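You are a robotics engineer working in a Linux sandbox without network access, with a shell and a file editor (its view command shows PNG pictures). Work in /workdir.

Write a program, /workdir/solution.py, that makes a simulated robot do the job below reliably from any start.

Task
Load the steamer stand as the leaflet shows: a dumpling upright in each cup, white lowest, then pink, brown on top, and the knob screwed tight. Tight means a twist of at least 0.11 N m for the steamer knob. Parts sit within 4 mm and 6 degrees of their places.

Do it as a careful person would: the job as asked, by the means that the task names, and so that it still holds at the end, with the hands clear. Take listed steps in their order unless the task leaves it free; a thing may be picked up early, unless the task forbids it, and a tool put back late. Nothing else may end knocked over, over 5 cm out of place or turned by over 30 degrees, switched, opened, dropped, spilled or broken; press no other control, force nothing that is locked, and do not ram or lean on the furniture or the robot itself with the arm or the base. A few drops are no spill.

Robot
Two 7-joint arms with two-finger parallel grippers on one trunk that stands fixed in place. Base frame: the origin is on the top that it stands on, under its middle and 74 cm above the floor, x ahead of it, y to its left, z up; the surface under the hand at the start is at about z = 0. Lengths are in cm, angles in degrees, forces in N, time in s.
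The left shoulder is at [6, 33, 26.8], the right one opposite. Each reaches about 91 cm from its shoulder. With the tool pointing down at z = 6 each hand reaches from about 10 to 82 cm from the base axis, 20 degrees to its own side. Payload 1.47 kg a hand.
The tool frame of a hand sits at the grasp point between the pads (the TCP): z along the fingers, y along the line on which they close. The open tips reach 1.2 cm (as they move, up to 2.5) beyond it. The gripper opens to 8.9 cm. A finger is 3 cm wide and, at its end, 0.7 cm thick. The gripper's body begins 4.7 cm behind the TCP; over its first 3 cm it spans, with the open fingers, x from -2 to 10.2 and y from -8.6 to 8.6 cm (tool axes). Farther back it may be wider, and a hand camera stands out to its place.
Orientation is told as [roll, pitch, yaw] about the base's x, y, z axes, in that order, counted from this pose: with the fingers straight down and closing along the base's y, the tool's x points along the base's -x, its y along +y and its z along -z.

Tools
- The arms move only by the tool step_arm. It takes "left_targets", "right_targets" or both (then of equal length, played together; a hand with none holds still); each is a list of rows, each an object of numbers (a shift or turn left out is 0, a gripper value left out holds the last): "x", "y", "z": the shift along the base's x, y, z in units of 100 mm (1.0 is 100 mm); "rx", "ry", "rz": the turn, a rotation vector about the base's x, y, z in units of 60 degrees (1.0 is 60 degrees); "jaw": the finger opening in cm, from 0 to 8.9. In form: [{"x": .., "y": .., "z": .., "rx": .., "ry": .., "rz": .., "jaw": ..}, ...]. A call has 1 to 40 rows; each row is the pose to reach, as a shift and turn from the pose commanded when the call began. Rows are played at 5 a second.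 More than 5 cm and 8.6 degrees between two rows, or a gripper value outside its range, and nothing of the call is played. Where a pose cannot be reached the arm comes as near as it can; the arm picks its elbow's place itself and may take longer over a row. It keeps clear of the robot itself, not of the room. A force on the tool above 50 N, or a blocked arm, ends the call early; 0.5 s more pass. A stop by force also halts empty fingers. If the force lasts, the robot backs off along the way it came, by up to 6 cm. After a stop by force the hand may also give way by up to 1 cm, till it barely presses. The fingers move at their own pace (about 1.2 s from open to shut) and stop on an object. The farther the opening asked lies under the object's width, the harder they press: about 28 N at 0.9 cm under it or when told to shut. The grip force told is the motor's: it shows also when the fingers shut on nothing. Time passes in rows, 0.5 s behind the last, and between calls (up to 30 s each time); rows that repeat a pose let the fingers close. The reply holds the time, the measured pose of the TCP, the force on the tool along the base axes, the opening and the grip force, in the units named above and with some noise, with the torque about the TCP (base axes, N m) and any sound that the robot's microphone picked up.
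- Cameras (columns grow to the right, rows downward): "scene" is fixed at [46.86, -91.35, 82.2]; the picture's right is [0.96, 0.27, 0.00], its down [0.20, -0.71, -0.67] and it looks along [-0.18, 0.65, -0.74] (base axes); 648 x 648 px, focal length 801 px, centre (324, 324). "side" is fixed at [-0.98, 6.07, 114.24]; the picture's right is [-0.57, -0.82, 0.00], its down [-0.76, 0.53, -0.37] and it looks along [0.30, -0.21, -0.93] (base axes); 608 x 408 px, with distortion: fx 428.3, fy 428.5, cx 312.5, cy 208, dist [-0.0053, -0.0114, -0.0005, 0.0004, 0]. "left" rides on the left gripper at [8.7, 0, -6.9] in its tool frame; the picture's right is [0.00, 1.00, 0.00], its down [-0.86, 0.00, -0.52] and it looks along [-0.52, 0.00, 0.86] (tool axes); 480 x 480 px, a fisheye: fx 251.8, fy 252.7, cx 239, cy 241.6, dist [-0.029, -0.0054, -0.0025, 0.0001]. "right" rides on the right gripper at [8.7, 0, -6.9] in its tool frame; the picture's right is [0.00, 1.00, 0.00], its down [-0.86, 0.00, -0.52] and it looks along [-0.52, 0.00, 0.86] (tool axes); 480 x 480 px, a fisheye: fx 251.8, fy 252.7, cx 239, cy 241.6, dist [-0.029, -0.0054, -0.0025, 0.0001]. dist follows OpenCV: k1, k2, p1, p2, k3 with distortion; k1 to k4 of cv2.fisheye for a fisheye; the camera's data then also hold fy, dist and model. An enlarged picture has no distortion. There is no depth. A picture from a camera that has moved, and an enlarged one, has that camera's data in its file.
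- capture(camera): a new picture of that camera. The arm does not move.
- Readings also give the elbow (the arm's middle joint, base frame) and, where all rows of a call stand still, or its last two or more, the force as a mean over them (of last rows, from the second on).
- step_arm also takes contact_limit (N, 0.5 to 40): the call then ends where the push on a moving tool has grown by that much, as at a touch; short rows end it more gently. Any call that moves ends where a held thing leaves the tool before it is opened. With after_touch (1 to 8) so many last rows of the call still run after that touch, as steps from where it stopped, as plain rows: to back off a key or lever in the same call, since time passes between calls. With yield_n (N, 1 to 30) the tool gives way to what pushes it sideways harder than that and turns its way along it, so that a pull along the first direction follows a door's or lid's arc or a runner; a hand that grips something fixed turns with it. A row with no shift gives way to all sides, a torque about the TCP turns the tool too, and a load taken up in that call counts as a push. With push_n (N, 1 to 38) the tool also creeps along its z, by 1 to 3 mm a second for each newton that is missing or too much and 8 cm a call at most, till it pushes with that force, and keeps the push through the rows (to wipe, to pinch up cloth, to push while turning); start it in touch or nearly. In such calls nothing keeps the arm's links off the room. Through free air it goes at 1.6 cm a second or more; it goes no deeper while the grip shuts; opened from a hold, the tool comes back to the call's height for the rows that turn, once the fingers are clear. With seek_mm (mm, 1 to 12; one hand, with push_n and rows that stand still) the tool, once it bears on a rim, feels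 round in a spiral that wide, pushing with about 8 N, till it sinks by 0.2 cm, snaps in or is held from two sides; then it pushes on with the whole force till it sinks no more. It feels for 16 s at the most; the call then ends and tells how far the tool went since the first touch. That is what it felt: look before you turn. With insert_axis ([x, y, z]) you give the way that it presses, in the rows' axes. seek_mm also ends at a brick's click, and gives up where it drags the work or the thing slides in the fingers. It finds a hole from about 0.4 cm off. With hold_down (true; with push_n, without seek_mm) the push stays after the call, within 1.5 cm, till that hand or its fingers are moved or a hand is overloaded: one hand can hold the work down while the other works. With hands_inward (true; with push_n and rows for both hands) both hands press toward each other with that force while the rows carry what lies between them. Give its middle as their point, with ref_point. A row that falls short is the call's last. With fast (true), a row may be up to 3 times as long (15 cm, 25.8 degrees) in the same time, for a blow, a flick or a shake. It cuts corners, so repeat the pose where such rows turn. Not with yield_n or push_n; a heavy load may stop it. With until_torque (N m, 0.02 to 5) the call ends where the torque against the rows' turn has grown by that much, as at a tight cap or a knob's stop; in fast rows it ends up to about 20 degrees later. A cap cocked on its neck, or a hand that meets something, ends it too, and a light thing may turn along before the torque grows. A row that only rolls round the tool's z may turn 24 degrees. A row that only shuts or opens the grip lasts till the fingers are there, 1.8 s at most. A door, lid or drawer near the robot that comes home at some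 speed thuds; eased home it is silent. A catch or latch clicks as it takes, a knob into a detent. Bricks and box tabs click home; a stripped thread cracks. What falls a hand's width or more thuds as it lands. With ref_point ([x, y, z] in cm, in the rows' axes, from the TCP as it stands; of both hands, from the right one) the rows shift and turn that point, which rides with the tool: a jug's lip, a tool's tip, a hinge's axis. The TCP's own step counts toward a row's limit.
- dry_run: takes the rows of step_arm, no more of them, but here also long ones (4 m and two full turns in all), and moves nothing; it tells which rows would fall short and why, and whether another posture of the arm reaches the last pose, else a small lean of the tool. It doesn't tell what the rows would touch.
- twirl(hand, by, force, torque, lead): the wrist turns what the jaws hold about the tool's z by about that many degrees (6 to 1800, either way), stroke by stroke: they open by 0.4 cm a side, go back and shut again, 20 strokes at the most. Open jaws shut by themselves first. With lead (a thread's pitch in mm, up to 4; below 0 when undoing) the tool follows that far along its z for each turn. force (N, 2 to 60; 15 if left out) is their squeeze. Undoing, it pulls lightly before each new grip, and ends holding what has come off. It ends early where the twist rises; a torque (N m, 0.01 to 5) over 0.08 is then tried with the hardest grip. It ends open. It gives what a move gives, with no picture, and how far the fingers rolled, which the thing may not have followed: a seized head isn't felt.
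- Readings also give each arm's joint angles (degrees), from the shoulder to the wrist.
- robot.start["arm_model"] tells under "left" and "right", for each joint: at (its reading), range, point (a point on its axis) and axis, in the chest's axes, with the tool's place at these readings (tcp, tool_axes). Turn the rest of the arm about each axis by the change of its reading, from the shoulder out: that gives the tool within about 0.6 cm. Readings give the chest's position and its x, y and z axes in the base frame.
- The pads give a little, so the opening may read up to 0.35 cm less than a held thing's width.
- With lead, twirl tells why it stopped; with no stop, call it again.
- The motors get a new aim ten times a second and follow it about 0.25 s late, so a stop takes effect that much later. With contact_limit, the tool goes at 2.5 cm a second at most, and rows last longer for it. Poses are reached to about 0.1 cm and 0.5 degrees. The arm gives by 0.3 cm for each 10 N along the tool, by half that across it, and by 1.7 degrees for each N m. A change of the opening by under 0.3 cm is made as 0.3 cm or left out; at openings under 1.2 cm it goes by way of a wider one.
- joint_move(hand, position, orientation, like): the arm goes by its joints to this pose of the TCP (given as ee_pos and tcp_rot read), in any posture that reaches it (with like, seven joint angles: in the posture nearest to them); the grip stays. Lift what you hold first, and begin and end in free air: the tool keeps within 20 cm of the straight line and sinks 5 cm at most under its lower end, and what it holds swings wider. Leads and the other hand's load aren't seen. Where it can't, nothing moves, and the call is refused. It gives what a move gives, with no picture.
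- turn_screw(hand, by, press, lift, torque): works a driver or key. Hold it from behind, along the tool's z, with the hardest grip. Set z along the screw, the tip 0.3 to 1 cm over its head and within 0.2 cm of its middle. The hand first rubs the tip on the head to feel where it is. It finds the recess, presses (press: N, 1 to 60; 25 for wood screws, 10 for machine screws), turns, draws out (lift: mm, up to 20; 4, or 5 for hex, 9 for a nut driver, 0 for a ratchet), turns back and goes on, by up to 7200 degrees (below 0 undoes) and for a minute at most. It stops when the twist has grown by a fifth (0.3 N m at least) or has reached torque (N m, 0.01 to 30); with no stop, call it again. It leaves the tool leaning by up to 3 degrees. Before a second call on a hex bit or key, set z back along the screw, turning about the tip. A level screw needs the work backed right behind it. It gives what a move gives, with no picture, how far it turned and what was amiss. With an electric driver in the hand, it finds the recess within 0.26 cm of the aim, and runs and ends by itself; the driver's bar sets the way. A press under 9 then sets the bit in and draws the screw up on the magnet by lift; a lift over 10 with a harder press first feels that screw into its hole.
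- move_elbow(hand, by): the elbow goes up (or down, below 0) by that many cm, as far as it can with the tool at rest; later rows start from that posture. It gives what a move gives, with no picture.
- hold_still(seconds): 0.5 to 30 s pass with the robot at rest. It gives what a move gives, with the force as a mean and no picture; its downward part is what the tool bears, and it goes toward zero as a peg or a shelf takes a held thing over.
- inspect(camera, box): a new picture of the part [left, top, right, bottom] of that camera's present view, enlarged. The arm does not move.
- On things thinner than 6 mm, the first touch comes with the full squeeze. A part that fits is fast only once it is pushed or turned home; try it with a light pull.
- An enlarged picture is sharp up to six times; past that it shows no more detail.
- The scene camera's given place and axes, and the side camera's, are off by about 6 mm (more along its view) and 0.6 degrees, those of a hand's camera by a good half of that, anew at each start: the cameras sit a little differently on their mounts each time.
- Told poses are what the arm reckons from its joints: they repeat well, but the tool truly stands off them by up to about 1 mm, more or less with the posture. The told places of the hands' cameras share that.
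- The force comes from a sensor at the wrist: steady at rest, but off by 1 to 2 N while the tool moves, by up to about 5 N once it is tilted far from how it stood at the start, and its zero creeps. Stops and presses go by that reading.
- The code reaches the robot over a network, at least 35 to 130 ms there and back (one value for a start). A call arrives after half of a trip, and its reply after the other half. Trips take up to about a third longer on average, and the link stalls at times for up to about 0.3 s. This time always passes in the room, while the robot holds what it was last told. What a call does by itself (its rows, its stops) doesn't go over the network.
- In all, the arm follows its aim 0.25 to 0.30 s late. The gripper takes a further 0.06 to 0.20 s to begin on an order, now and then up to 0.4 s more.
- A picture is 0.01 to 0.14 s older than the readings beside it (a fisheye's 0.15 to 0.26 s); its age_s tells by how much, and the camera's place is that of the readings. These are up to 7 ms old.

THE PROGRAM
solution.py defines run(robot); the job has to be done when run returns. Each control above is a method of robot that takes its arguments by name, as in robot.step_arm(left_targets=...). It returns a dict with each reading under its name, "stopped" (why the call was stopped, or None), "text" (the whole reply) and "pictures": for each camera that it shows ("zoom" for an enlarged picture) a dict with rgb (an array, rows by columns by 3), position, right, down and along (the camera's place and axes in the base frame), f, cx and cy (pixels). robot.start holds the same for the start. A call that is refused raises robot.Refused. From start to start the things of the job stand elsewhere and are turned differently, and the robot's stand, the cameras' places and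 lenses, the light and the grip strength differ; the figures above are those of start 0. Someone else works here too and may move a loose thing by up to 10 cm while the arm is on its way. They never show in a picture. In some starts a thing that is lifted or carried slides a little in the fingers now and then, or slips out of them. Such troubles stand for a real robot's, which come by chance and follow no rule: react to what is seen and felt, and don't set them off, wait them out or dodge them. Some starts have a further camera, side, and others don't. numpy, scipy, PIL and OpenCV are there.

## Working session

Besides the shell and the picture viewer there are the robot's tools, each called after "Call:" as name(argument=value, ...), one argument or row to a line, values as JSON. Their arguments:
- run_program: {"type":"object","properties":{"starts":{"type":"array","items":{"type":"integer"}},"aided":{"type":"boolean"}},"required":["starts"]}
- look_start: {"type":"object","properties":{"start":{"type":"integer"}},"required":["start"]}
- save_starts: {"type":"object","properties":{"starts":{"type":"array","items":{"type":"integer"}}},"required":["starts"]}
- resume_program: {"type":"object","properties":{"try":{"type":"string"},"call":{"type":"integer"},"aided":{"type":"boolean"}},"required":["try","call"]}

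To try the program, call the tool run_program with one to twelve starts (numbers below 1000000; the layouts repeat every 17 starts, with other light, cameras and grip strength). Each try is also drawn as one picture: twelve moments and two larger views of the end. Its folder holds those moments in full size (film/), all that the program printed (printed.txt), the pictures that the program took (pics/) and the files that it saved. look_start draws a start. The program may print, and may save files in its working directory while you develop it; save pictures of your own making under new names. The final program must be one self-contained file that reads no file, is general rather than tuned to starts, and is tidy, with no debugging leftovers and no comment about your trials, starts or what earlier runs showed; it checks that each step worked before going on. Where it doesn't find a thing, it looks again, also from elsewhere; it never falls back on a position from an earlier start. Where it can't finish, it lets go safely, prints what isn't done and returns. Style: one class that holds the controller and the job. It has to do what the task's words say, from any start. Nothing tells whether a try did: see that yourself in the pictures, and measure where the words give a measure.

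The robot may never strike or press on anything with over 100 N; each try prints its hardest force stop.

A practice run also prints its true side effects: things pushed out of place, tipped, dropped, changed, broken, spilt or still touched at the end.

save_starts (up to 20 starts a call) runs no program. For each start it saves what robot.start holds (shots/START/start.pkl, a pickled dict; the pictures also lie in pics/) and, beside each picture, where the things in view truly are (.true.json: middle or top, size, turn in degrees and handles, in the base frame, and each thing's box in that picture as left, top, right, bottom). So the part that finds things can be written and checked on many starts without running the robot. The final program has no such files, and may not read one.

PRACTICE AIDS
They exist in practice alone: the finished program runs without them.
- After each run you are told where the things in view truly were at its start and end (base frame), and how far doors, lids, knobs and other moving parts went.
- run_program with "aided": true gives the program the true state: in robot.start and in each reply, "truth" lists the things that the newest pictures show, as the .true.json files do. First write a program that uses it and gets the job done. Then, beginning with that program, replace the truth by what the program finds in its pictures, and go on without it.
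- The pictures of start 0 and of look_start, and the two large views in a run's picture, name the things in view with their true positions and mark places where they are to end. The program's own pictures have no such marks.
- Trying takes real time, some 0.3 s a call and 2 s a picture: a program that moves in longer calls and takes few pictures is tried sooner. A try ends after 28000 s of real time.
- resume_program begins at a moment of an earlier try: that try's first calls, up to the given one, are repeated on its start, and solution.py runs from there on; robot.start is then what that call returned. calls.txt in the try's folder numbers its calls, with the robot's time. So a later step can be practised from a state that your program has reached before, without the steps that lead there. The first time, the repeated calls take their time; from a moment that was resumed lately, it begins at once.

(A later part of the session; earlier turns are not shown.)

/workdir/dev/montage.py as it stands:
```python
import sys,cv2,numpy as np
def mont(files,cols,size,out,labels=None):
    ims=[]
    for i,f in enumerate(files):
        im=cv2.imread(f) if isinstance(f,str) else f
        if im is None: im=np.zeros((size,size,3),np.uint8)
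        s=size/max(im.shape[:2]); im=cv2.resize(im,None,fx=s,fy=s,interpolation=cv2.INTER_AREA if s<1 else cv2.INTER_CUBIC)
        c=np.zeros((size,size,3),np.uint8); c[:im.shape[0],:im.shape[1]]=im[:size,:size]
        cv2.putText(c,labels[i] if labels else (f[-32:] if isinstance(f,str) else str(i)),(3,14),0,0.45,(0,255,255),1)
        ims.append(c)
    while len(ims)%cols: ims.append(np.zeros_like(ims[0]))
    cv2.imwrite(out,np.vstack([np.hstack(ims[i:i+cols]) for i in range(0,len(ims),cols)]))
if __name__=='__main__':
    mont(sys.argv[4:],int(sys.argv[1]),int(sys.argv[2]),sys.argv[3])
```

View /workdir/dev/m2.png

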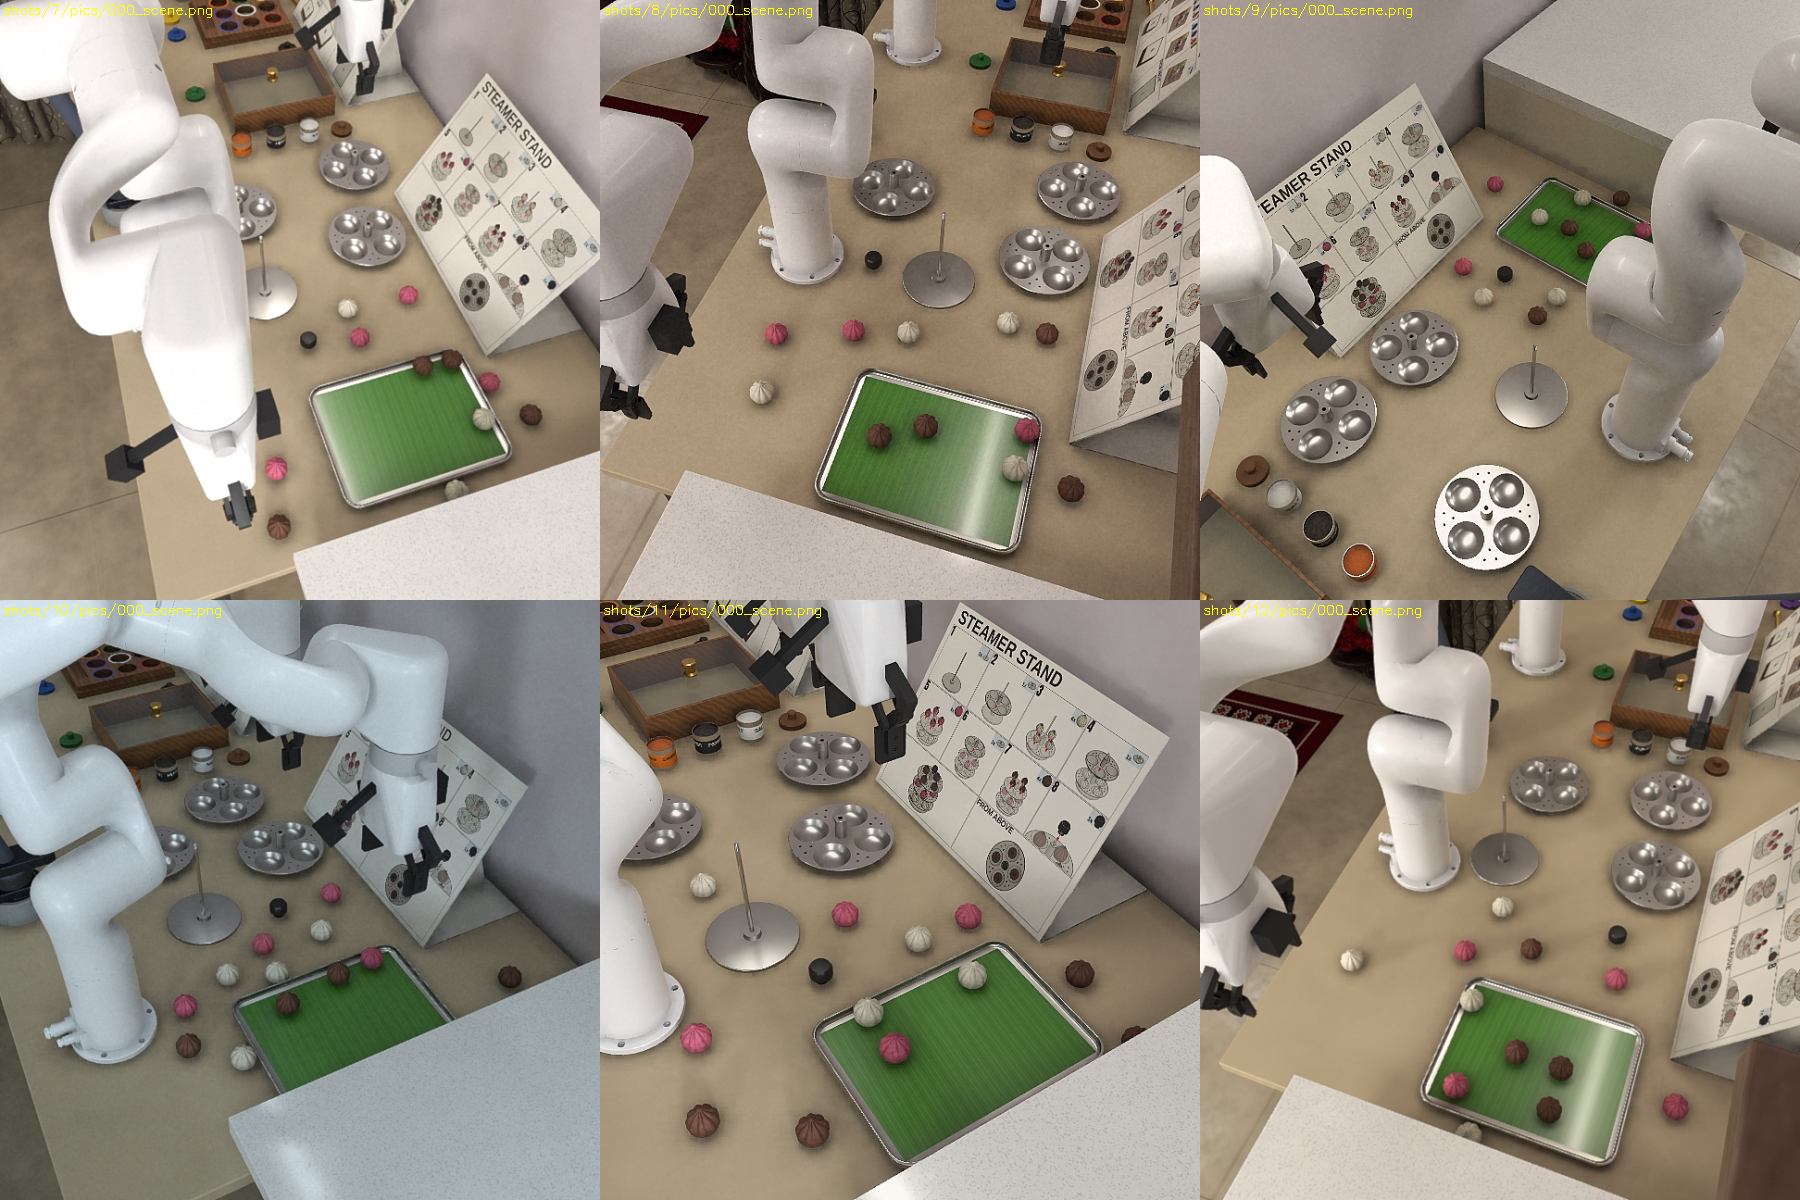

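```bash
cd /workdir; cat > solution.py <<'E'
def run(robot):
    print(robot.start.get('truth'))
    for box in ([295,0,620,370],[300,0,480,180],[440,50,620,230],[290,100,470,280],[390,190,570,370],[100,245,230,410],[195,205,325,310],[210,375,265,425],[70,470,150,550]):
        r=robot.inspect(camera='scene',box=box)
    print(r['text']); print({k:v for k,v in r['pictures']['zoom'].items() if k!='rgb'}, r['pictures']['zoom']['rgb'].shape)
E
```

```text
(no output)
```

Call:
run_program(
  starts=[11],
  aided=true,
)

```text
start 11: the program ran to its end; ended at 1 s after 9 calls; force stops 0; side effects: none; picture: runs/002_start11/film.png
truly, at the start (base frame, cm): steamer stand middle [23.5, -29.2, 8.1], turned -177.0 degrees; steamer plate middle [19.5, -1.2, 2.3], turned 95.0 degrees; white dumpling middle [29.6, -49.0, 2.0], turned -71.0 degrees; white dumpling middle [21.4, -17.7, 1.6], turned -131.0 degrees; white dumpling middle [43.4, -50.8, 2.0], turned -95.0 degrees; white dumpling middle [41.3, -41.8, 1.6], turned -34.0 degrees; steamer plate middle [50.0, 0.9, 2.3], turned -79.0 degrees; pink dumpling middle [29.6, -55.0, 2.0], turned 32.0 degrees; pink dumpling middle [35.4, -32.9, 1.6], turned 96.0 degrees; pink dumpling middle [49.2, -41.9, 1.6], turned 12.0 degrees; pink dumpling middle [10.9, -41.5, 1.6], turned -134.0 degrees; steamer plate middle [42.8, -18.4, 2.3], turned -45.0 degrees; brown dumpling middle [55.1, -57.4, 1.6], turned 76.0 degrees; brown dumpling middle [54.0, -68.7, 1.6], turned -115.0 degrees; brown dumpling middle [7.5, -52.0, 1.6], turned 157.0 degrees; brown dumpling middle [16.9, -59.2, 1.6], turned -141.0 degrees
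truly, at the end (base frame, cm): steamer stand middle [23.5, -29.2, 8.1], turned -177.0 degrees; steamer plate middle [19.5, -1.2, 2.3], turned 95.0 degrees; white dumpling middle [29.6, -49.0, 2.0], turned -71.0 degrees; white dumpling middle [21.4, -17.7, 1.6], turned -131.0 degrees; white dumpling middle [43.4, -50.8, 2.0], turned -95.0 degrees; white dumpling middle [41.3, -41.8, 1.6], turned -34.0 degrees; steamer plate middle [50.0, 0.9, 2.3], turned -79.0 degrees; pink dumpling middle [29.6, -55.0, 2.0], turned 32.0 degrees; pink dumpling middle [35.4, -32.9, 1.6], turned 96.0 degrees; pink dumpling middle [49.2, -41.9, 1.6], turned 12.0 degrees; pink dumpling middle [10.9, -41.5, 1.6], turned -134.0 degrees; steamer plate middle [42.8, -18.4, 2.3], turned -45.0 degrees; brown dumpling middle [55.1, -57.4, 1.6], turned 76.0 degrees; brown dumpling middle [54.0, -68.7, 1.6], turned -115.0 degrees; brown dumpling middle [7.5, -52.0, 1.6], turned 157.0 degrees; brown dumpling middle [16.9, -59.2, 1.6], turned -141.0 degrees
[{'name': 'steamer stand', 'centre': [23.5, -29.2, 8.1], 'size': [12.4, 12.4, 16.2], 'yaw': -177.0, 'tilt': 0, 'foot_top_z': [0.0, 16.2]}, {'name': 'steamer plate', 'centre': [19.5, -1.2, 2.3], 'size': [15.6, 15.6, 4.6], 'yaw': 95.0, 'tilt': 0, 'foot_top_z': [0.0, 4.6]}, {'name': 'white dumpling', 'centre': [29.6, -49.0, 2.0], 'size': [3.6, 3.4, 3.2], 'yaw': -71.0, 'tilt': 0, 'foot_top_z': [0.4, 3.6]}, {'name': 'white dumpling', 'centre': [21.4, -17.7, 1.6], 'size': [3.6, 3.4, 3.2], 'yaw': -131.0, 'tilt': 0, 'foot_top_z': [0.0, 3.2]}, {'name': 'white dumpling', 'centre': [43.4, -50.8, 2.0], 'size': [3.6, 3.4, 3.2], 'yaw': -95.0, 'tilt': 0, 'foot_top_z': [0.4, 3.6]}, {'name': 'white dumpling', 'centre': [41.3, -41.8, 1.6], 'size': [3.6, 3.4, 3.2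], 'yaw': -34.0, 'tilt': 0, 'foot_top_z': [0.0, 3.2]}, {'name': 'steamer plate', 'centre': [50.0, 0.9, 2.3], 'size': [15.6, 15.6, 4.6], 'yaw': -79.0, 'tilt': 0, 'foot_top_z': [0.0, 4.6]}, {'name': 'pink dumpling', 'centre': [29.6, -55.0, 2.0], 'size': [3.6, 3.4, 3.2], 'yaw': 32.0, 'tilt': 0, 'foot_top_z': [0.4, 3.6]}, {'name': 'pink dumpling', 'centre': [35.4, -32.9, 1.6], 'size': [3.6, 3.4, 3.2], 'yaw': 96.0, 'tilt': 0, 'foot_top_z': [0.0, 3.2]}, {'name': 'pink dumpling', 'centre': [49.2, -41.9, 1.6], 'size': [3.6, 3.4, 3.2], 'yaw': 12.0, 'tilt': 0, 'foot_top_z': [0.0, 3.2]}, {'name': 'pink dumpling', 'centre': [10.9, -41.5, 1.6], 'size': [3.6, 3.4, 3.2], 'yaw': -134.0, 'tilt': 0, 'foot_top_z': [0.0, 3.2]}, {'name': 'steamer plate', 'centre': [42.8, -18.4, 2.3], 'size': [15.6, 15.6, 4.6], 'yaw': -45.0, 'tilt': 0, 'foot_top_z': [0.0, 4.6]}, {'name': 'brown dumpling', 'centre': [55.1, -57.4, 1.6], 'size': [3.6, 3.4, 3.2], 'yaw': 76.0, 'tilt': 0, 'foot_top_z': [0.0, 3.2]}, {'name': 'brown dumpling', 'centre': [54.0, -68.7, 1.6], 'size': [3.6, 3.4, 3.2], 'yaw': -115.0, 'tilt': 0, 'foot_top_z': [0.0, 3.2]}, {'name': 'brown dumpling', 'centre': [7.5, -52.0, 1.6], 'size': [3.6, 3.4, 3.2], 'yaw': 157.0, 'tilt': 0, 'foot_top_z': [0.0, 3.2]}, {'name': 'brown dumpling', 'centre': [16.9, -59.2, 1.6], 'size': [3.6, 3.4, 3.2], 'yaw': -141.0, 'tilt': 0, 'foot_top_z': [0.0, 3.2]}]
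8.10 times; it has an f, cx and cy of its own
{'position': array([   0.91, -102.83,   78.34]), 'right': array([ 0.8507, -0.5257,  0.    ]), 'down': array([-0.3665, -0.593 , -0.717 ]), 'along': array([ 0.3769,  0.6099, -0.6971]), 'f': 7134.6, 'cx': 2057.4, 'cy': -1182.6, 'age_s': 0.076} (648, 648, 3)
```

```bash
cd /workdir; ls runs/002_start11 runs/002_start11/*/; cat runs/002_start11/calls.txt; python3 dev/montage.py 3 640 dev/m1.png runs/002_start11/pics/*zoom*.png
```

```text
runs/002_start11:
calls.txt
film
film.png
pics
printed.txt
solution.py

runs/002_start11/film/:
00_0s.png
01_0s.png
02_0s.png
03_0s.png
04_0s.png
05_0s.png
06_1s.png
07_1s.png
08_1s.png
09_1s.png
10_1s.png
11_1s.png

runs/002_start11/pics/:
000_left.json
000_left.png
000_right.json
000_right.png
000_scene.json
000_scene.png
000_side.json
000_side.png
001_zoom.json
001_zoom.png
002_zoom.json
002_zoom.png
003_zoom.json
003_zoom.png
004_zoom.json
004_zoom.png
005_zoom.json
005_zoom.png
006_zoom.json
006_zoom.png
007_zoom.json
007_zoom.png
008_zoom.json
008_zoom.png
009_zoom.json
009_zoom.png
1 0.1 s inspect
2 0.1 s inspect
3 0.2 s inspect
4 0.3 s inspect
5 0.4 s inspect
6 0.4 s inspect
7 0.5 s inspect
8 0.6 s inspect
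9 0.6 s inspect
```

View /workdir/dev/m1.png

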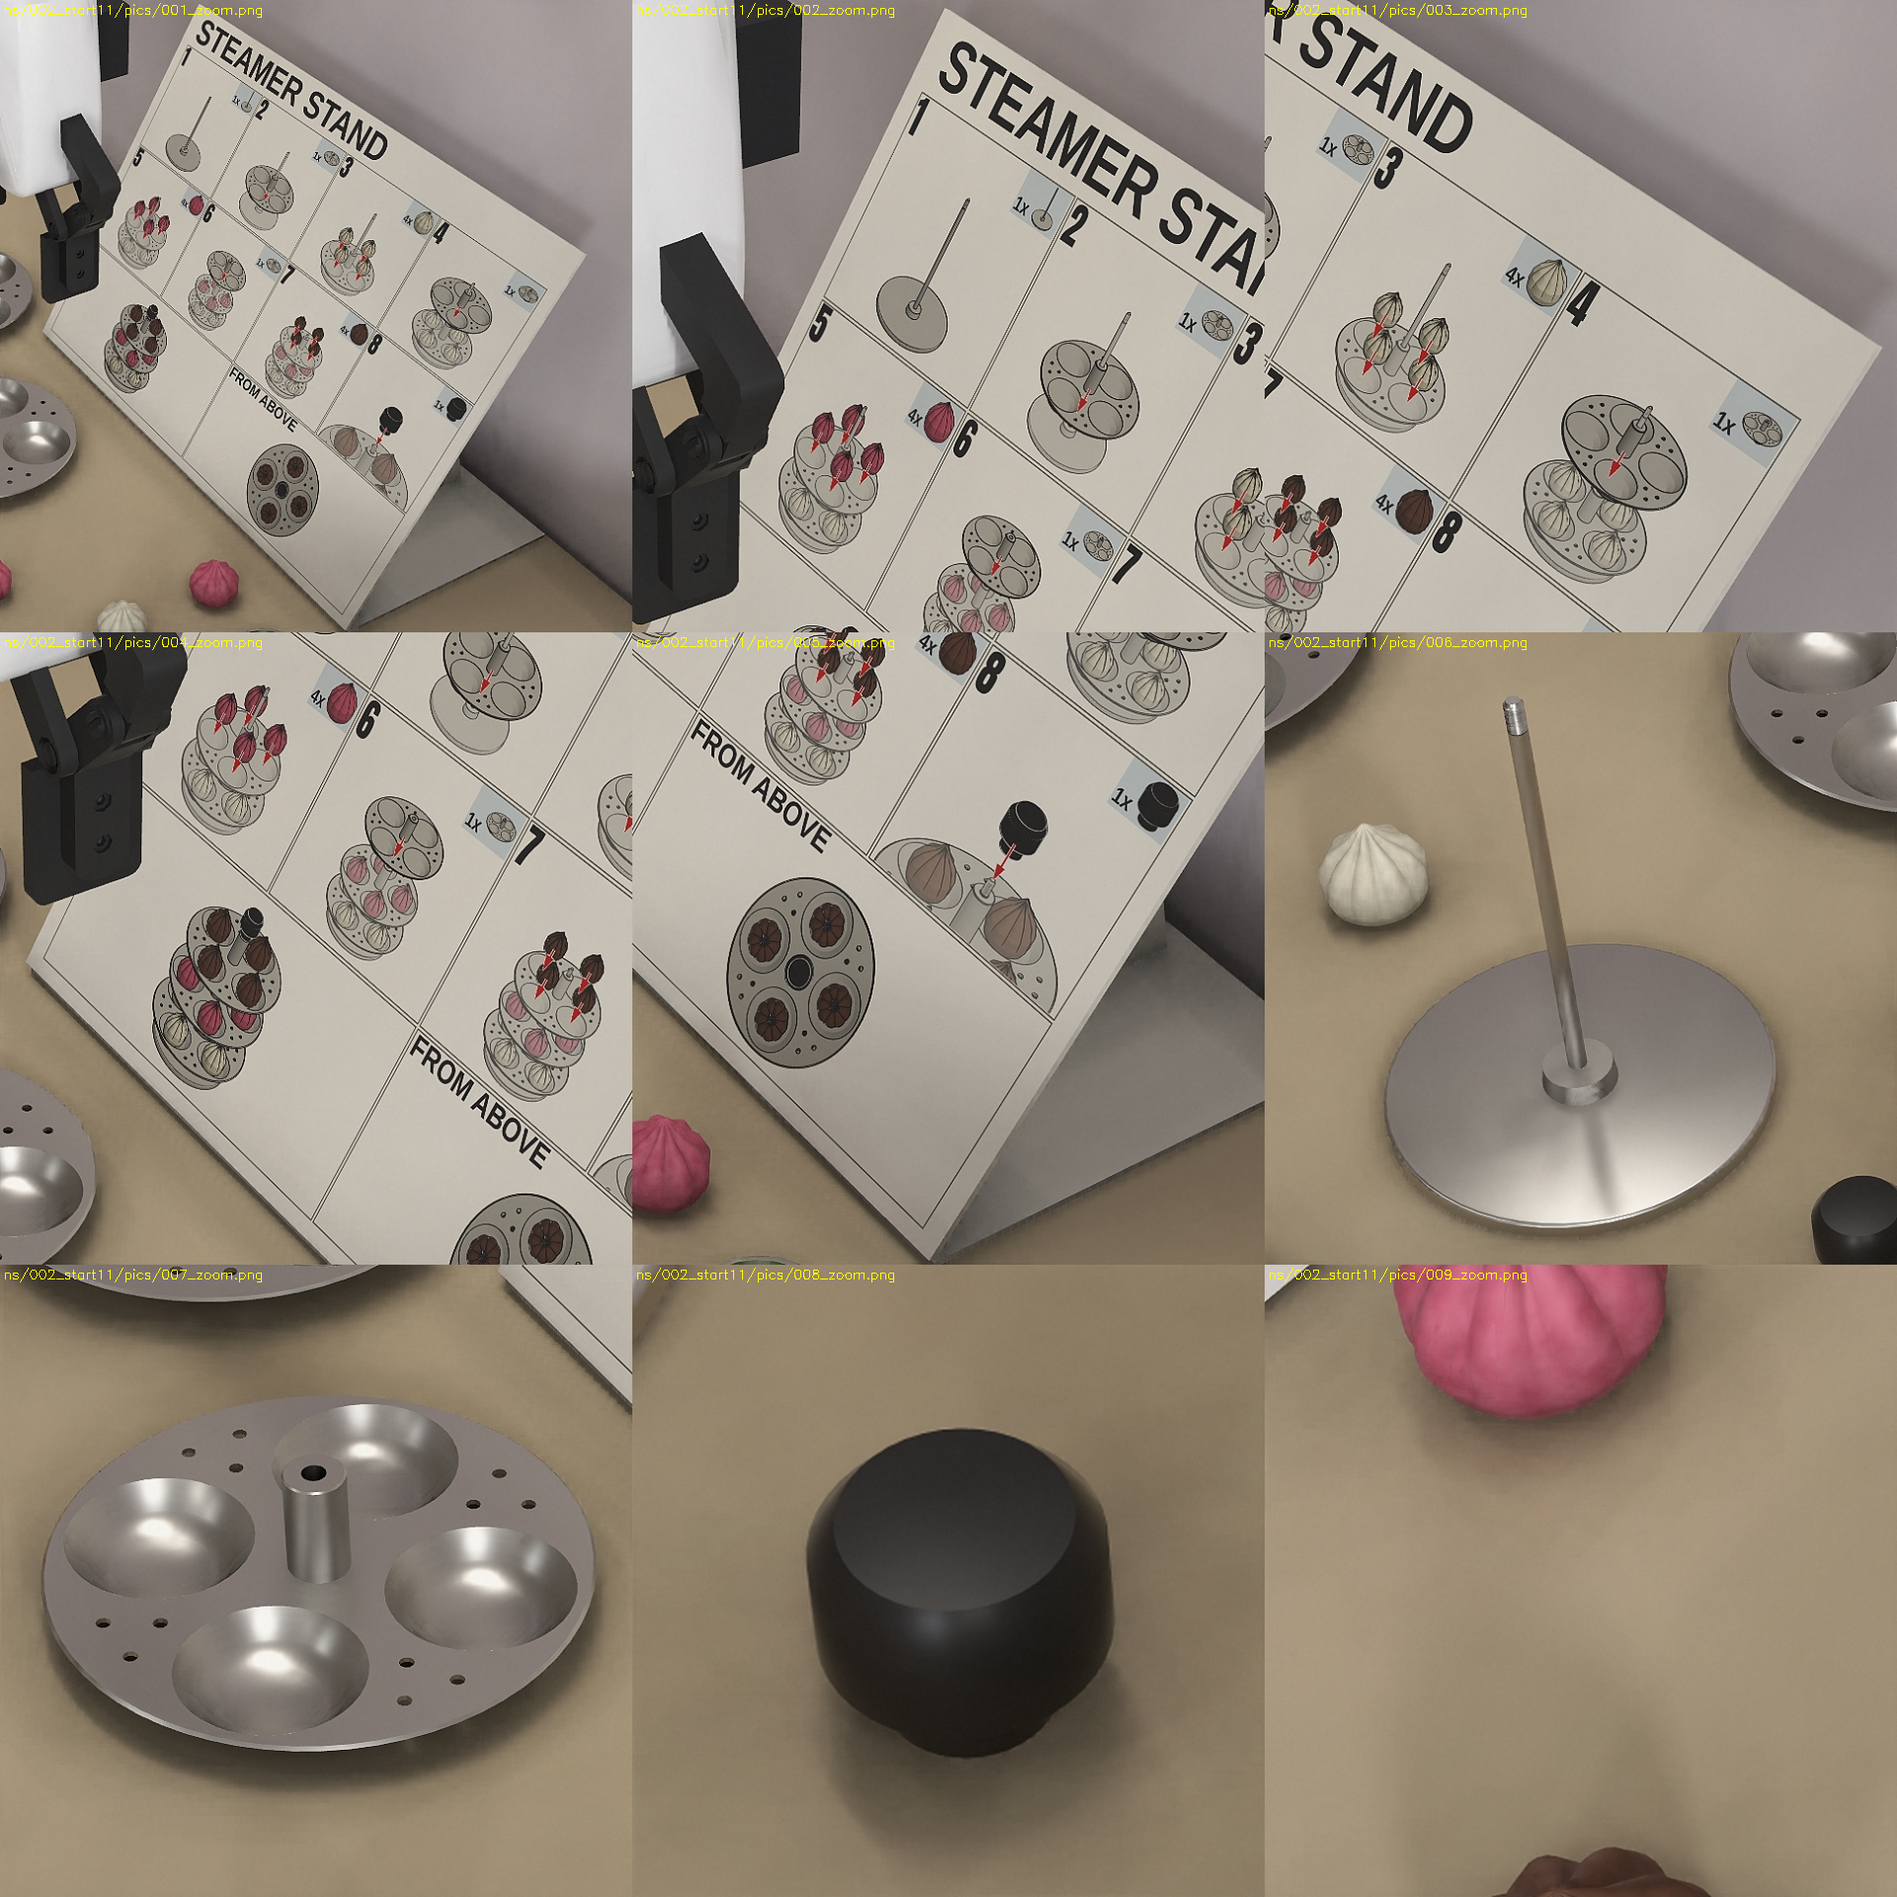

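```bash
cd /workdir; cat > dev/base.py <<'E'
import time, pickle
import numpy as np, cv2
from scipy.spatial.transform import Rotation as Rot
R0=np.diag([-1.,1,-1])
def Rz(a): return Rot.from_euler('z',a,degrees=True).as_matrix()
def Ry(a): return Rot.from_euler('y',a,degrees=True).as_matrix()
def Rx(a): return Rot.from_euler('x',a,degrees=True).as_matrix()
def project(c,P):
    P=np.atleast_2d(P)-c['position']
    x,y,z=P@c['right'],P@c['down'],P@c['along']
    if c.get('model')=='fisheye':
        r=np.hypot(x,y)+1e-12; t=np.arctan2(r,z); k=c['dist']
        d=t*(1+k[0]*t**2+k[1]*t**4+k[2]*t**6+k[3]*t**8)/r
        return np.c_[c['cx']+c['f']*x*d,c['cy']+c['fy']*y*d]
    return np.c_[c['cx']+c['f']*x/z,c['cy']+c.get('fy',c['f'])*y/z]
class B:
    def __init__(s,robot):
        s.r=robot; s.s=dict(robot.start); s.cams=dict(robot.start.get('pictures',{})); s.log=[]
    def call(s,name,**k):
        t=time.time(); r=getattr(s.r,name)(**k)
        s.s.update(r); s.cams.update(r.get('pictures',{}))
        s.last=r; s.dt=time.time()-t
        return r
    def pose(s,h):
        return np.array(s.s[h+'_ee_pos']),Rot.from_euler('xyz',s.s[h+'_tcp_rot'],degrees=True).as_matrix()@R0
    def rows(s,h,p,R=None,jaw=None,step=4.,astep=8.,hold=0):
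        p0,Ra=s.pose(h); R=Ra if R is None else R
        d=np.array(p,float)-p0; w=Rot.from_matrix(R@Ra.T).as_rotvec(degrees=True)
        n=int(max(1,np.ceil(np.linalg.norm(d)/step),np.ceil(np.linalg.norm(w)/astep)))
        rows=[]
        for i in list(range(1,n+1))+[n]*hold:
            f=i/n; row=dict(zip('xyz',(d*f/10).tolist())); row.update(zip(('rx','ry','rz'),(w*f/60).tolist()))
            if jaw is not None: row['jaw']=jaw
            rows.append(row)
        return rows
    def move(s,h,p,R=None,jaw=None,step=4.,astep=8.,hold=0,**k):
        return s.call('step_arm',**{h+'_targets':s.rows(h,p,R,jaw,step,astep,hold)},**k)
    def jaw(s,h,w,n=1):
        return s.call('step_arm',**{h+'_targets':[{'jaw':w}]*n})
    def dry(s,h,p,R=None):
        return s.call('dry_run',**{h+'_targets':s.rows(h,p,R,step=400,astep=170)})
    def jmove(s,h,p,R,like=None):
        k={} if like is None else {'like':list(map(float,like))}
        return s.call('joint_move',hand=h,position=list(map(float,p)),orientation=Rot.from_matrix(R@R0.T).as_euler('xyz',degrees=True).tolist(),**k)
    def zoom(s,cam,P,rad):
        if cam in('left','right'):
            c=dict(s.r.start['pictures'][cam]) if cam in s.r.start.get('pictures',{}) else dict(s.cams[cam])
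            p,R=s.pose(cam); c.update(position=p+R@[8.7,0,-6.9],right=R@[0,1.,0],down=R@[-.855,0,-.5185],along=R@[-.5185,0,.855])
        else: c=s.cams[cam]
        u=project(c,P)[0]; r=c['f']*rad/np.linalg.norm(np.array(P)-c['position'])
        return s.call('inspect',camera=cam,box=[int(u[0]-r),int(u[1]-r),int(u[0]+r),int(u[1]+r)])['pictures']['zoom']
    def show(s,h,tag=''):
        print(tag,'t',s.s['t'],{k[len(h)+1:]:v for k,v in s.s.items() if k.startswith(h+'_')},s.last.get('stopped'),'pics',list(s.last.get('pictures',{})),'real %.1f'%s.dt)
    def truth(s,name=''):
        return [t for t in s.s.get('truth',[]) if name in t['name']]
E
cat > dev/e1.py <<'E'
def run(robot):
    b=B(robot); h='right'
    c=b.cams['scene']; P=np.array([32,-48,22.])
    v=P-c['position']; v/=np.linalg.norm(v)
    r=b.move(h,P); print(r['text']); b.show(h); print(r.keys())
    # tool x along the sight line
    z=np.array([0,0,-1.]); z-=v*(z@v); z/=np.linalg.norm(z)
    out=[]
    for name,R in (('x',np.c_[-v,np.cross(z,-v),z]),('y',np.c_[np.cross(v,z),v,z])):
        r=b.dry(h,P,R); print(r['text']); print(r.keys(), b.dt)
        b.move(h,P,R); b.show(h,name)
        for w in ((8.9,3.5,1.8,0) if name=='x' else (8.9,3.5,0)):
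            b.jaw(h,w); b.show(h,'jaw')
            p,Rr=b.pose(h)
            out.append((name,w,p,Rr,b.zoom('scene',p-Rr[:,2]*8,13))); print(b.dt)
    pickle.dump(out,open('grip.pkl','wb'))
E
cat dev/base.py dev/e1.py > solution.py
```

```text
(no output)
```

Call:
run_program(
  starts=[11],
)

```text
start 11: the program ran to its end; ended at 18 s after 19 calls; force stops 0; side effects: none; picture: runs/003_start11/film.png
truly, at the start (base frame, cm): steamer stand middle [23.5, -29.2, 8.1], turned -177.0 degrees; steamer plate middle [19.5, -1.2, 2.3], turned 95.0 degrees; white dumpling middle [29.6, -49.0, 2.0], turned -71.0 degrees; white dumpling middle [21.4, -17.7, 1.6], turned -131.0 degrees; white dumpling middle [43.4, -50.8, 2.0], turned -95.0 degrees; white dumpling middle [41.3, -41.8, 1.6], turned -34.0 degrees; steamer plate middle [50.0, 0.9, 2.3], turned -79.0 degrees; pink dumpling middle [29.6, -55.0, 2.0], turned 32.0 degrees; pink dumpling middle [35.4, -32.9, 1.6], turned 96.0 degrees; pink dumpling middle [49.2, -41.9, 1.6], turned 12.0 degrees; pink dumpling middle [10.9, -41.5, 1.6], turned -134.0 degrees; steamer plate middle [42.8, -18.4, 2.3], turned -45.0 degrees; brown dumpling middle [55.1, -57.4, 1.6], turned 76.0 degrees; brown dumpling middle [54.0, -68.7, 1.6], turned -115.0 degrees; brown dumpling middle [7.5, -52.0, 1.6], turned 157.0 degrees; brown dumpling middle [16.9, -59.2, 1.6], turned -141.0 degrees
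truly, at the end (base frame, cm): steamer stand middle [23.5, -29.2, 8.1], turned -177.0 degrees; steamer plate middle [19.5, -1.2, 2.3], turned 95.0 degrees; white dumpling middle [29.6, -49.0, 2.0], turned -71.0 degrees; white dumpling middle [21.4, -17.7, 1.6], turned -131.0 degrees; white dumpling middle [43.4, -50.8, 2.0], turned -95.0 degrees; white dumpling middle [41.3, -41.8, 1.6], turned -34.0 degrees; steamer plate middle [50.0, 0.9, 2.3], turned -79.0 degrees; pink dumpling middle [29.6, -55.0, 2.0], turned 32.0 degrees; pink dumpling middle [35.4, -32.9, 1.6], turned 96.0 degrees; pink dumpling middle [49.2, -41.9, 1.6], turned 12.0 degrees; pink dumpling middle [10.9, -41.5, 1.6], turned -134.0 degrees; steamer plate middle [42.8, -18.4, 2.3], turned -45.0 degrees; brown dumpling middle [55.1, -57.4, 1.6], turned 76.0 degrees; brown dumpling middle [54.0, -68.7, 1.6], turned -115.0 degrees; brown dumpling middle [7.5, -52.0, 1.6], turned 157.0 degrees; brown dumpling middle [16.9, -59.2, 1.6], turned -141.0 degrees
t_force': [-0.3, -0.4, 0.1], 'ft_torque': [0.06, -0.03, 0.0], 'opening': 3.49, 'grasp_force': 0.0, 'joint angles': [-43.6, -27.4, 37.2, 145.6, -24.4, 72.6, 118.6], 'elbow': [1.09, -23.99, 54.7], 'mean force': [-0.22, -0.33, 0.21]} None pics [] real 0.8
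0.46544790267944336
jaw t 8.1 {'ee_pos': [32.08, -48.04, 22.12], 'tcp_rot': [-0.1, 41.8, 60.5], 'contact_force': [-0.3, -0.3, 0.3], 'ft_torque': [0.05, -0.05, 0.01], 'opening': 1.81, 'grasp_force': 0.1, 'joint angles': [-43.6, -27.4, 37.2, 145.6, -24.4, 72.6, 118.6], 'elbow': [1.09, -23.99, 54.7], 'mean force': [-0.25, -0.33, 0.22]} None pics [] real 0.6
0.4427618980407715
jaw t 9.3 {'ee_pos': [32.08, -48.04, 22.12], 'tcp_rot': [-0.1, 41.8, 60.5], 'contact_force': [-0.3, -0.3, 0.3], 'ft_torque': [0.06, -0.05, 0.01], 'opening': 0.0, 'grasp_force': 22.2, 'joint angles': [-43.6, -27.3, 37.2, 145.6, -24.4, 72.6, 118.6], 'elbow': [1.09, -23.99, 54.7], 'mean force': [-0.24, -0.33, 0.25]} None pics [] real 0.6
0.44173121452331543
every row is in reach
dict_keys(['stopped', 'text', 'every row is in reach', 'pictures']) 0.08706808090209961
y t 12.5 {'ee_pos': [32.02, -48.0, 21.95], 'tcp_rot': [-42.1, -0.1, -29.8], 'contact_force': [-0.5, -0.2, 0.3], 'ft_torque': [0.06, -0.08, 0.02], 'opening': 0.0, 'grasp_force': 22.2, 'joint angles': [-79.0, -59.8, 66.4, 146.6, 11.1, 68.1, 175.7], 'elbow': [6.11, -8.3, 43.4], 'mean force': [-0.24, -0.33, 0.25]} None pics [] real 1.7
jaw t 14.5 {'ee_pos': [31.97, -47.97, 21.95], 'tcp_rot': [-41.6, -0.1, -29.7], 'contact_force': [-0.6, -0.5, 0.0], 'ft_torque': [0.07, -0.08, 0.02], 'opening': 8.88, 'grasp_force': 0.0, 'joint angles': [-78.7, -59.6, 65.9, 146.8, 11.2, 68.1, 175.6], 'elbow': [5.9, -8.29, 43.51], 'mean force': [-0.49, -0.44, 0.12]} None pics [] real 1.1
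0.5095310211181641
jaw t 16.2 {'ee_pos': [31.97, -47.97, 21.94], 'tcp_rot': [-41.6, -0.1, -29.7], 'contact_force': [-0.5, -0.4, 0.1], 'ft_torque': [0.06, -0.08, 0.01], 'opening': 3.51, 'grasp_force': 0.1, 'joint angles': [-78.7, -59.6, 65.9, 146.8, 11.2, 68.1, 175.6], 'elbow': [5.9, -8.29, 43.51], 'mean force': [-0.5, -0.48, 0.05]} None pics [] real 0.8
0.47319841384887695
jaw t 17.6 {'ee_pos': [31.97, -47.97, 21.93], 'tcp_rot': [-41.6, -0.1, -29.7], 'contact_force': [-0.5, -0.5, 0.1], 'ft_torque': [0.08, -0.08, 0.01], 'opening': 0.0, 'grasp_force': 21.9, 'joint angles': [-78.7, -59.6, 65.9, 146.8, 11.2, 68.1, 175.6], 'elbow': [5.9, -8.29, 43.51], 'mean force': [-0.5, -0.48, 0.07]} None pics [] real 0.7
0.5776591300964355
```

```bash
cd /workdir; head -c 2500 runs/003_start11/printed.txt; cat > dev/v1.py <<'E'
import sys; sys.path.insert(0,'dev')
from base import *
from montage import mont
out=pickle.load(open('runs/003_start11/grip.pkl','rb'))
ims=[]
for name,w,p,R,c in out:
    im=c['rgb'][:,:,::-1].copy(); im=(255*(im/255.)**0.6).astype(np.uint8)
    ax=R[:,1] if name=='x' else R[:,0]
    # rectify onto the tool plane through the TCP
    S=30; U,V=np.meshgrid(np.arange(-13*S,13*S)/S,np.arange(-21*S,5*S)/S)
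    P=p+U.reshape(-1,1)*ax+V.reshape(-1,1)*R[:,2]
    uv=project(c,P).astype(np.float32).reshape(*U.shape,2)
    o=cv2.remap(im,uv[...,0],uv[...,1],cv2.INTER_CUBIC)
    g=o.copy()
    for k in range(-12,13,1):
        cv2.line(g,((k+13)*S,0),((k+13)*S,26*S),(0,0,255) if k==0 else (255,255,0) if k%5==0 else (255,100,0),1)
    for k in range(-20,5,1):
        cv2.line(g,(0,(k+21)*S),(26*S,(k+21)*S),(0,0,255) if k==0 else (255,255,0) if k%5==0 else (255,100,0),1)
    ims.append(cv2.addWeighted(o,.7,g,.3,0))
mont([ims[i] for i in (0,1,4,6)],2,780,'dev/m1.png')
E
python3 dev/v1.py
```

```text
t: 1.6
left_ee_pos: [46.07, -4.47, 21.87]
left_tcp_rot: [0.0, 0.0, 0.0]
left_contact_force: [0.0, 0.1, 0.0]
left_ft_torque: [-0.02, 0.0, 0.0]
left_opening: 8.88
left_grasp_force: 0.1
left_joint angles: [29.3, 15.9, 15.6, 99.0, -4.6, 65.8, -133.8]
left_elbow: [16.6, 25.4, 53.62]
right_ee_pos: [31.93, -47.97, 21.93]
right_tcp_rot: [0.1, 0.0, 0.1]
right_contact_force: [-0.4, -0.1, 0.2]
right_ft_torque: [0.0, -0.07, 0.0]
right_opening: 8.88
right_grasp_force: 0.1
right_joint angles: [-50.9, -35.7, 18.3, 148.5, 11.6, 66.3, 139.3]
right_elbow: [-0.91, -21.8, 53.51]
right joints allow a turn about the tool's z of: [100.0, -360.0]
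chest position: [-0.0, -0.0, 26.8]
chest axes: [[1.0, 0.0, 0.0], [0.0, 1.0, 0.0], [0.0, 0.0, 1.0]]
 t 1.6 {'ee_pos': [31.93, -47.97, 21.93], 'tcp_rot': [0.1, 0.0, 0.1], 'contact_force': [-0.4, -0.1, 0.2], 'ft_torque': [0.0, -0.07, 0.0], 'opening': 8.88, 'grasp_force': 0.1, 'joint angles': [-50.9, -35.7, 18.3, 148.5, 11.6, 66.3, 139.3], 'elbow': [-0.91, -21.8, 53.51]} None pics [] real 2.0
dict_keys(['stopped', 'text', 't', 'left_ee_pos', 'left_tcp_rot', 'left_contact_force', 'left_ft_torque', 'left_opening', 'left_grasp_force', 'left_joint angles', 'left_elbow', 'right_ee_pos', 'right_tcp_rot', 'right_contact_force', 'right_ft_torque', 'right_opening', 'right_grasp_force', 'right_joint angles', 'right_elbow', "right joints allow a turn about the tool's z of", 'chest position', 'chest axes', 'pictures'])
every row is in reach
dict_keys(['stopped', 'text', 'every row is in reach', 'pictures']) 0.0836801528930664
x t 4.3 {'ee_pos': [32.07, -48.04, 22.11], 'tcp_rot': [0.0, 41.9, 60.7], 'contact_force': [-0.3, -0.4, 0.3], 'ft_torque': [0.06, -0.04, 0.0], 'opening': 8.88, 'grasp_force': 0.1, 'joint angles': [-43.5, -27.4, 37.3, 145.7, -24.5, 72.6, 118.6], 'elbow': [1.09, -23.99, 54.7]} None pics [] real 1.3
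jaw t 5.1 {'ee_pos': [32.09, -48.04, 22.14], 'tcp_rot': [-0.1, 41.8, 60.5], 'contact_force': [-0.3, -0.4, 0.2], 'ft_torque': [0.06, -0.04, 0.0], 'opening': 8.88, 'grasp_force': 0.0, 'joint angles': [-43.6, -27.4, 37.2, 145.6, -24.4, 72.6, 118.6], 'elbow': [1.09, -23.99, 54.7], 'mean force': [-0.22, -0.31, 0.21]} None pics [] real 0.4
0.6467516422271729
jaw t 6.8 {'ee_pos': [32.08, -48.04, 22.13], 'tcp_rot': [-0.1, 41.8, 60.5], 'contact_force': [-0.3, -0.4, 0.1], 'ft_torque': [0.06, -0.03, 0.0], 'opening': 3.49, 'grasp_force': 0.0, 'joint angles': [-43.6, -27.4, 37.2, 145.6, -24.4, 72.6, 118.6], 'elbow': [1.09, -23.99, 54.7], 'mean force': [
```

View /workdir/dev/m1.png

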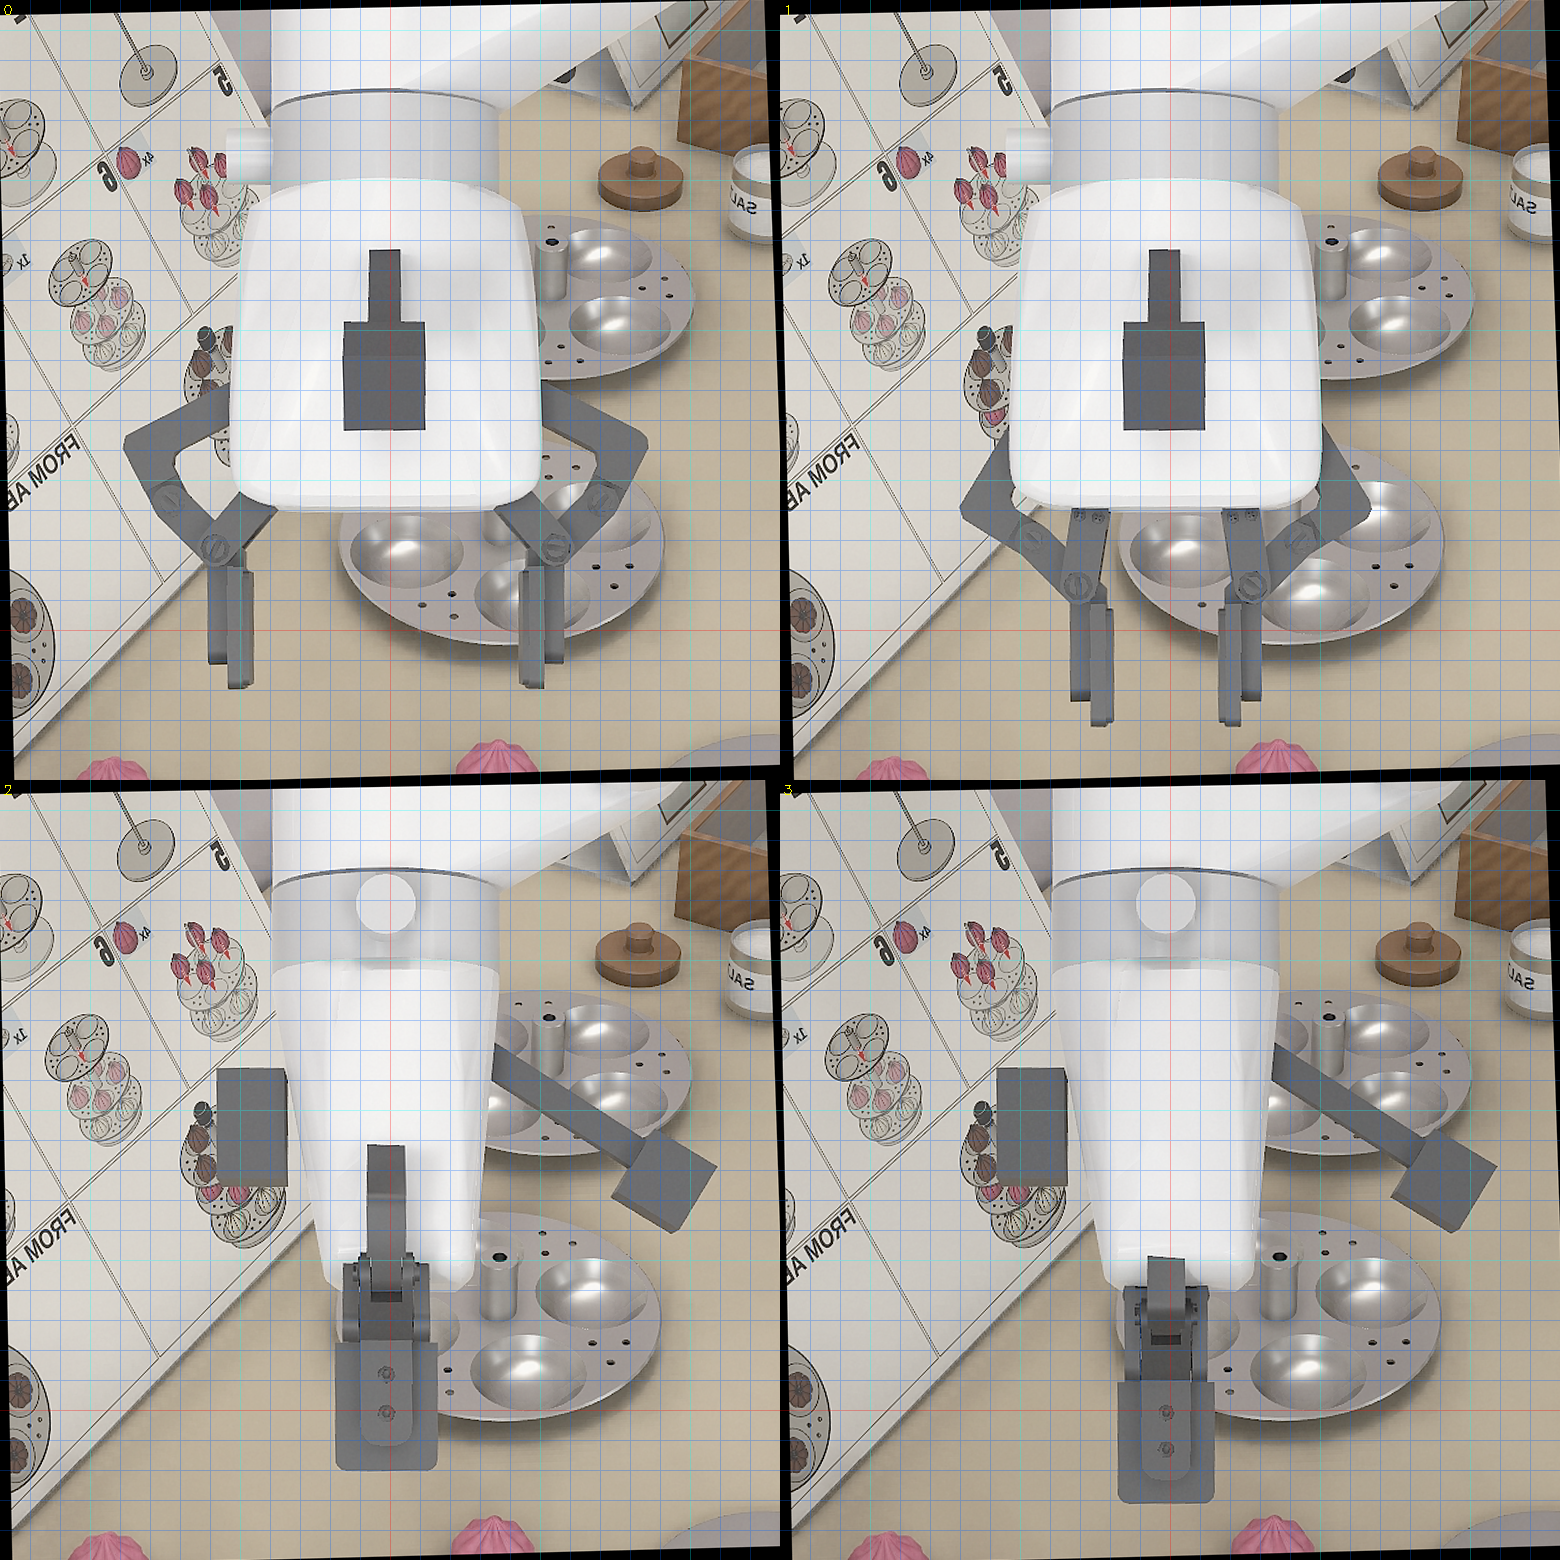

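```bash
cd /workdir; cat >> dev/base.py <<'E'
def lean(az,tilt):
    """tool orientation: camera side (+x) toward azimuth az, hand leaning that way by tilt"""
    return Rz(az-180)@Ry(-tilt)@R0
E
cat > dev/e2.py <<'E'
def run(robot):
    b=B(robot); out={}
    h='left'
    def cam_at(h,C,R):
        b.move(h,np.array(C)-R@[8.7,0,-6.9],R); b.show(h)
    # leaflet, frontal
    R=lean(180,20); cam_at(h,[38,-22,30],R)
    out['l0']=b.call('capture',camera=h)['pictures'][h]
    out['l1']=b.zoom(h,[60,-22,13],20)
    out['l2']=b.zoom(h,[55,-13,5],6)
    # plate from above
    R=lean(150,0); cam_at(h,[17,0,25],R)
    out['ptop']=b.zoom(h,[19.5,-1.2,1.2],9)
    R=lean(60,38); cam_at(h,[19.5+8,-1.2+14,20],R)
    cam_at(h,[19.5+8,-1.2+14,8],R)
    out['pside']=b.zoom(h,[19.5,-1.2,2.3],9)
    out['stand']=b.zoom(h,[23.5,-29.2,8],10)
    cam_at(h,[19.5+8,-1.2+14,25],R)
    R=lean(70,45); cam_at(h,[21.4+6,-17.7+16,25],R)
    h='right'
    for az in (180,135,90):
        R=lean(az,50); cam_at(h,[30,-45,38],R)
        out['room%d'%az]=b.call('capture',camera=h)['pictures'][h]
    pickle.dump(out,open('geo.pkl','wb'))
E
python3 - <<'E'
import sys; sys.path.insert(0,'dev')
from base import *
print(lean(180,30).round(2)); print(lean(90,30).round(2))
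E
cat dev/base.py dev/e2.py > solution.py
```

```text
[[-0.87  0.    0.5 ]
 [ 0.    1.    0.  ]
 [-0.5   0.   -0.87]]
[[-0.    1.    0.  ]
 [ 0.87  0.   -0.5 ]
 [-0.5   0.   -0.87]]
```

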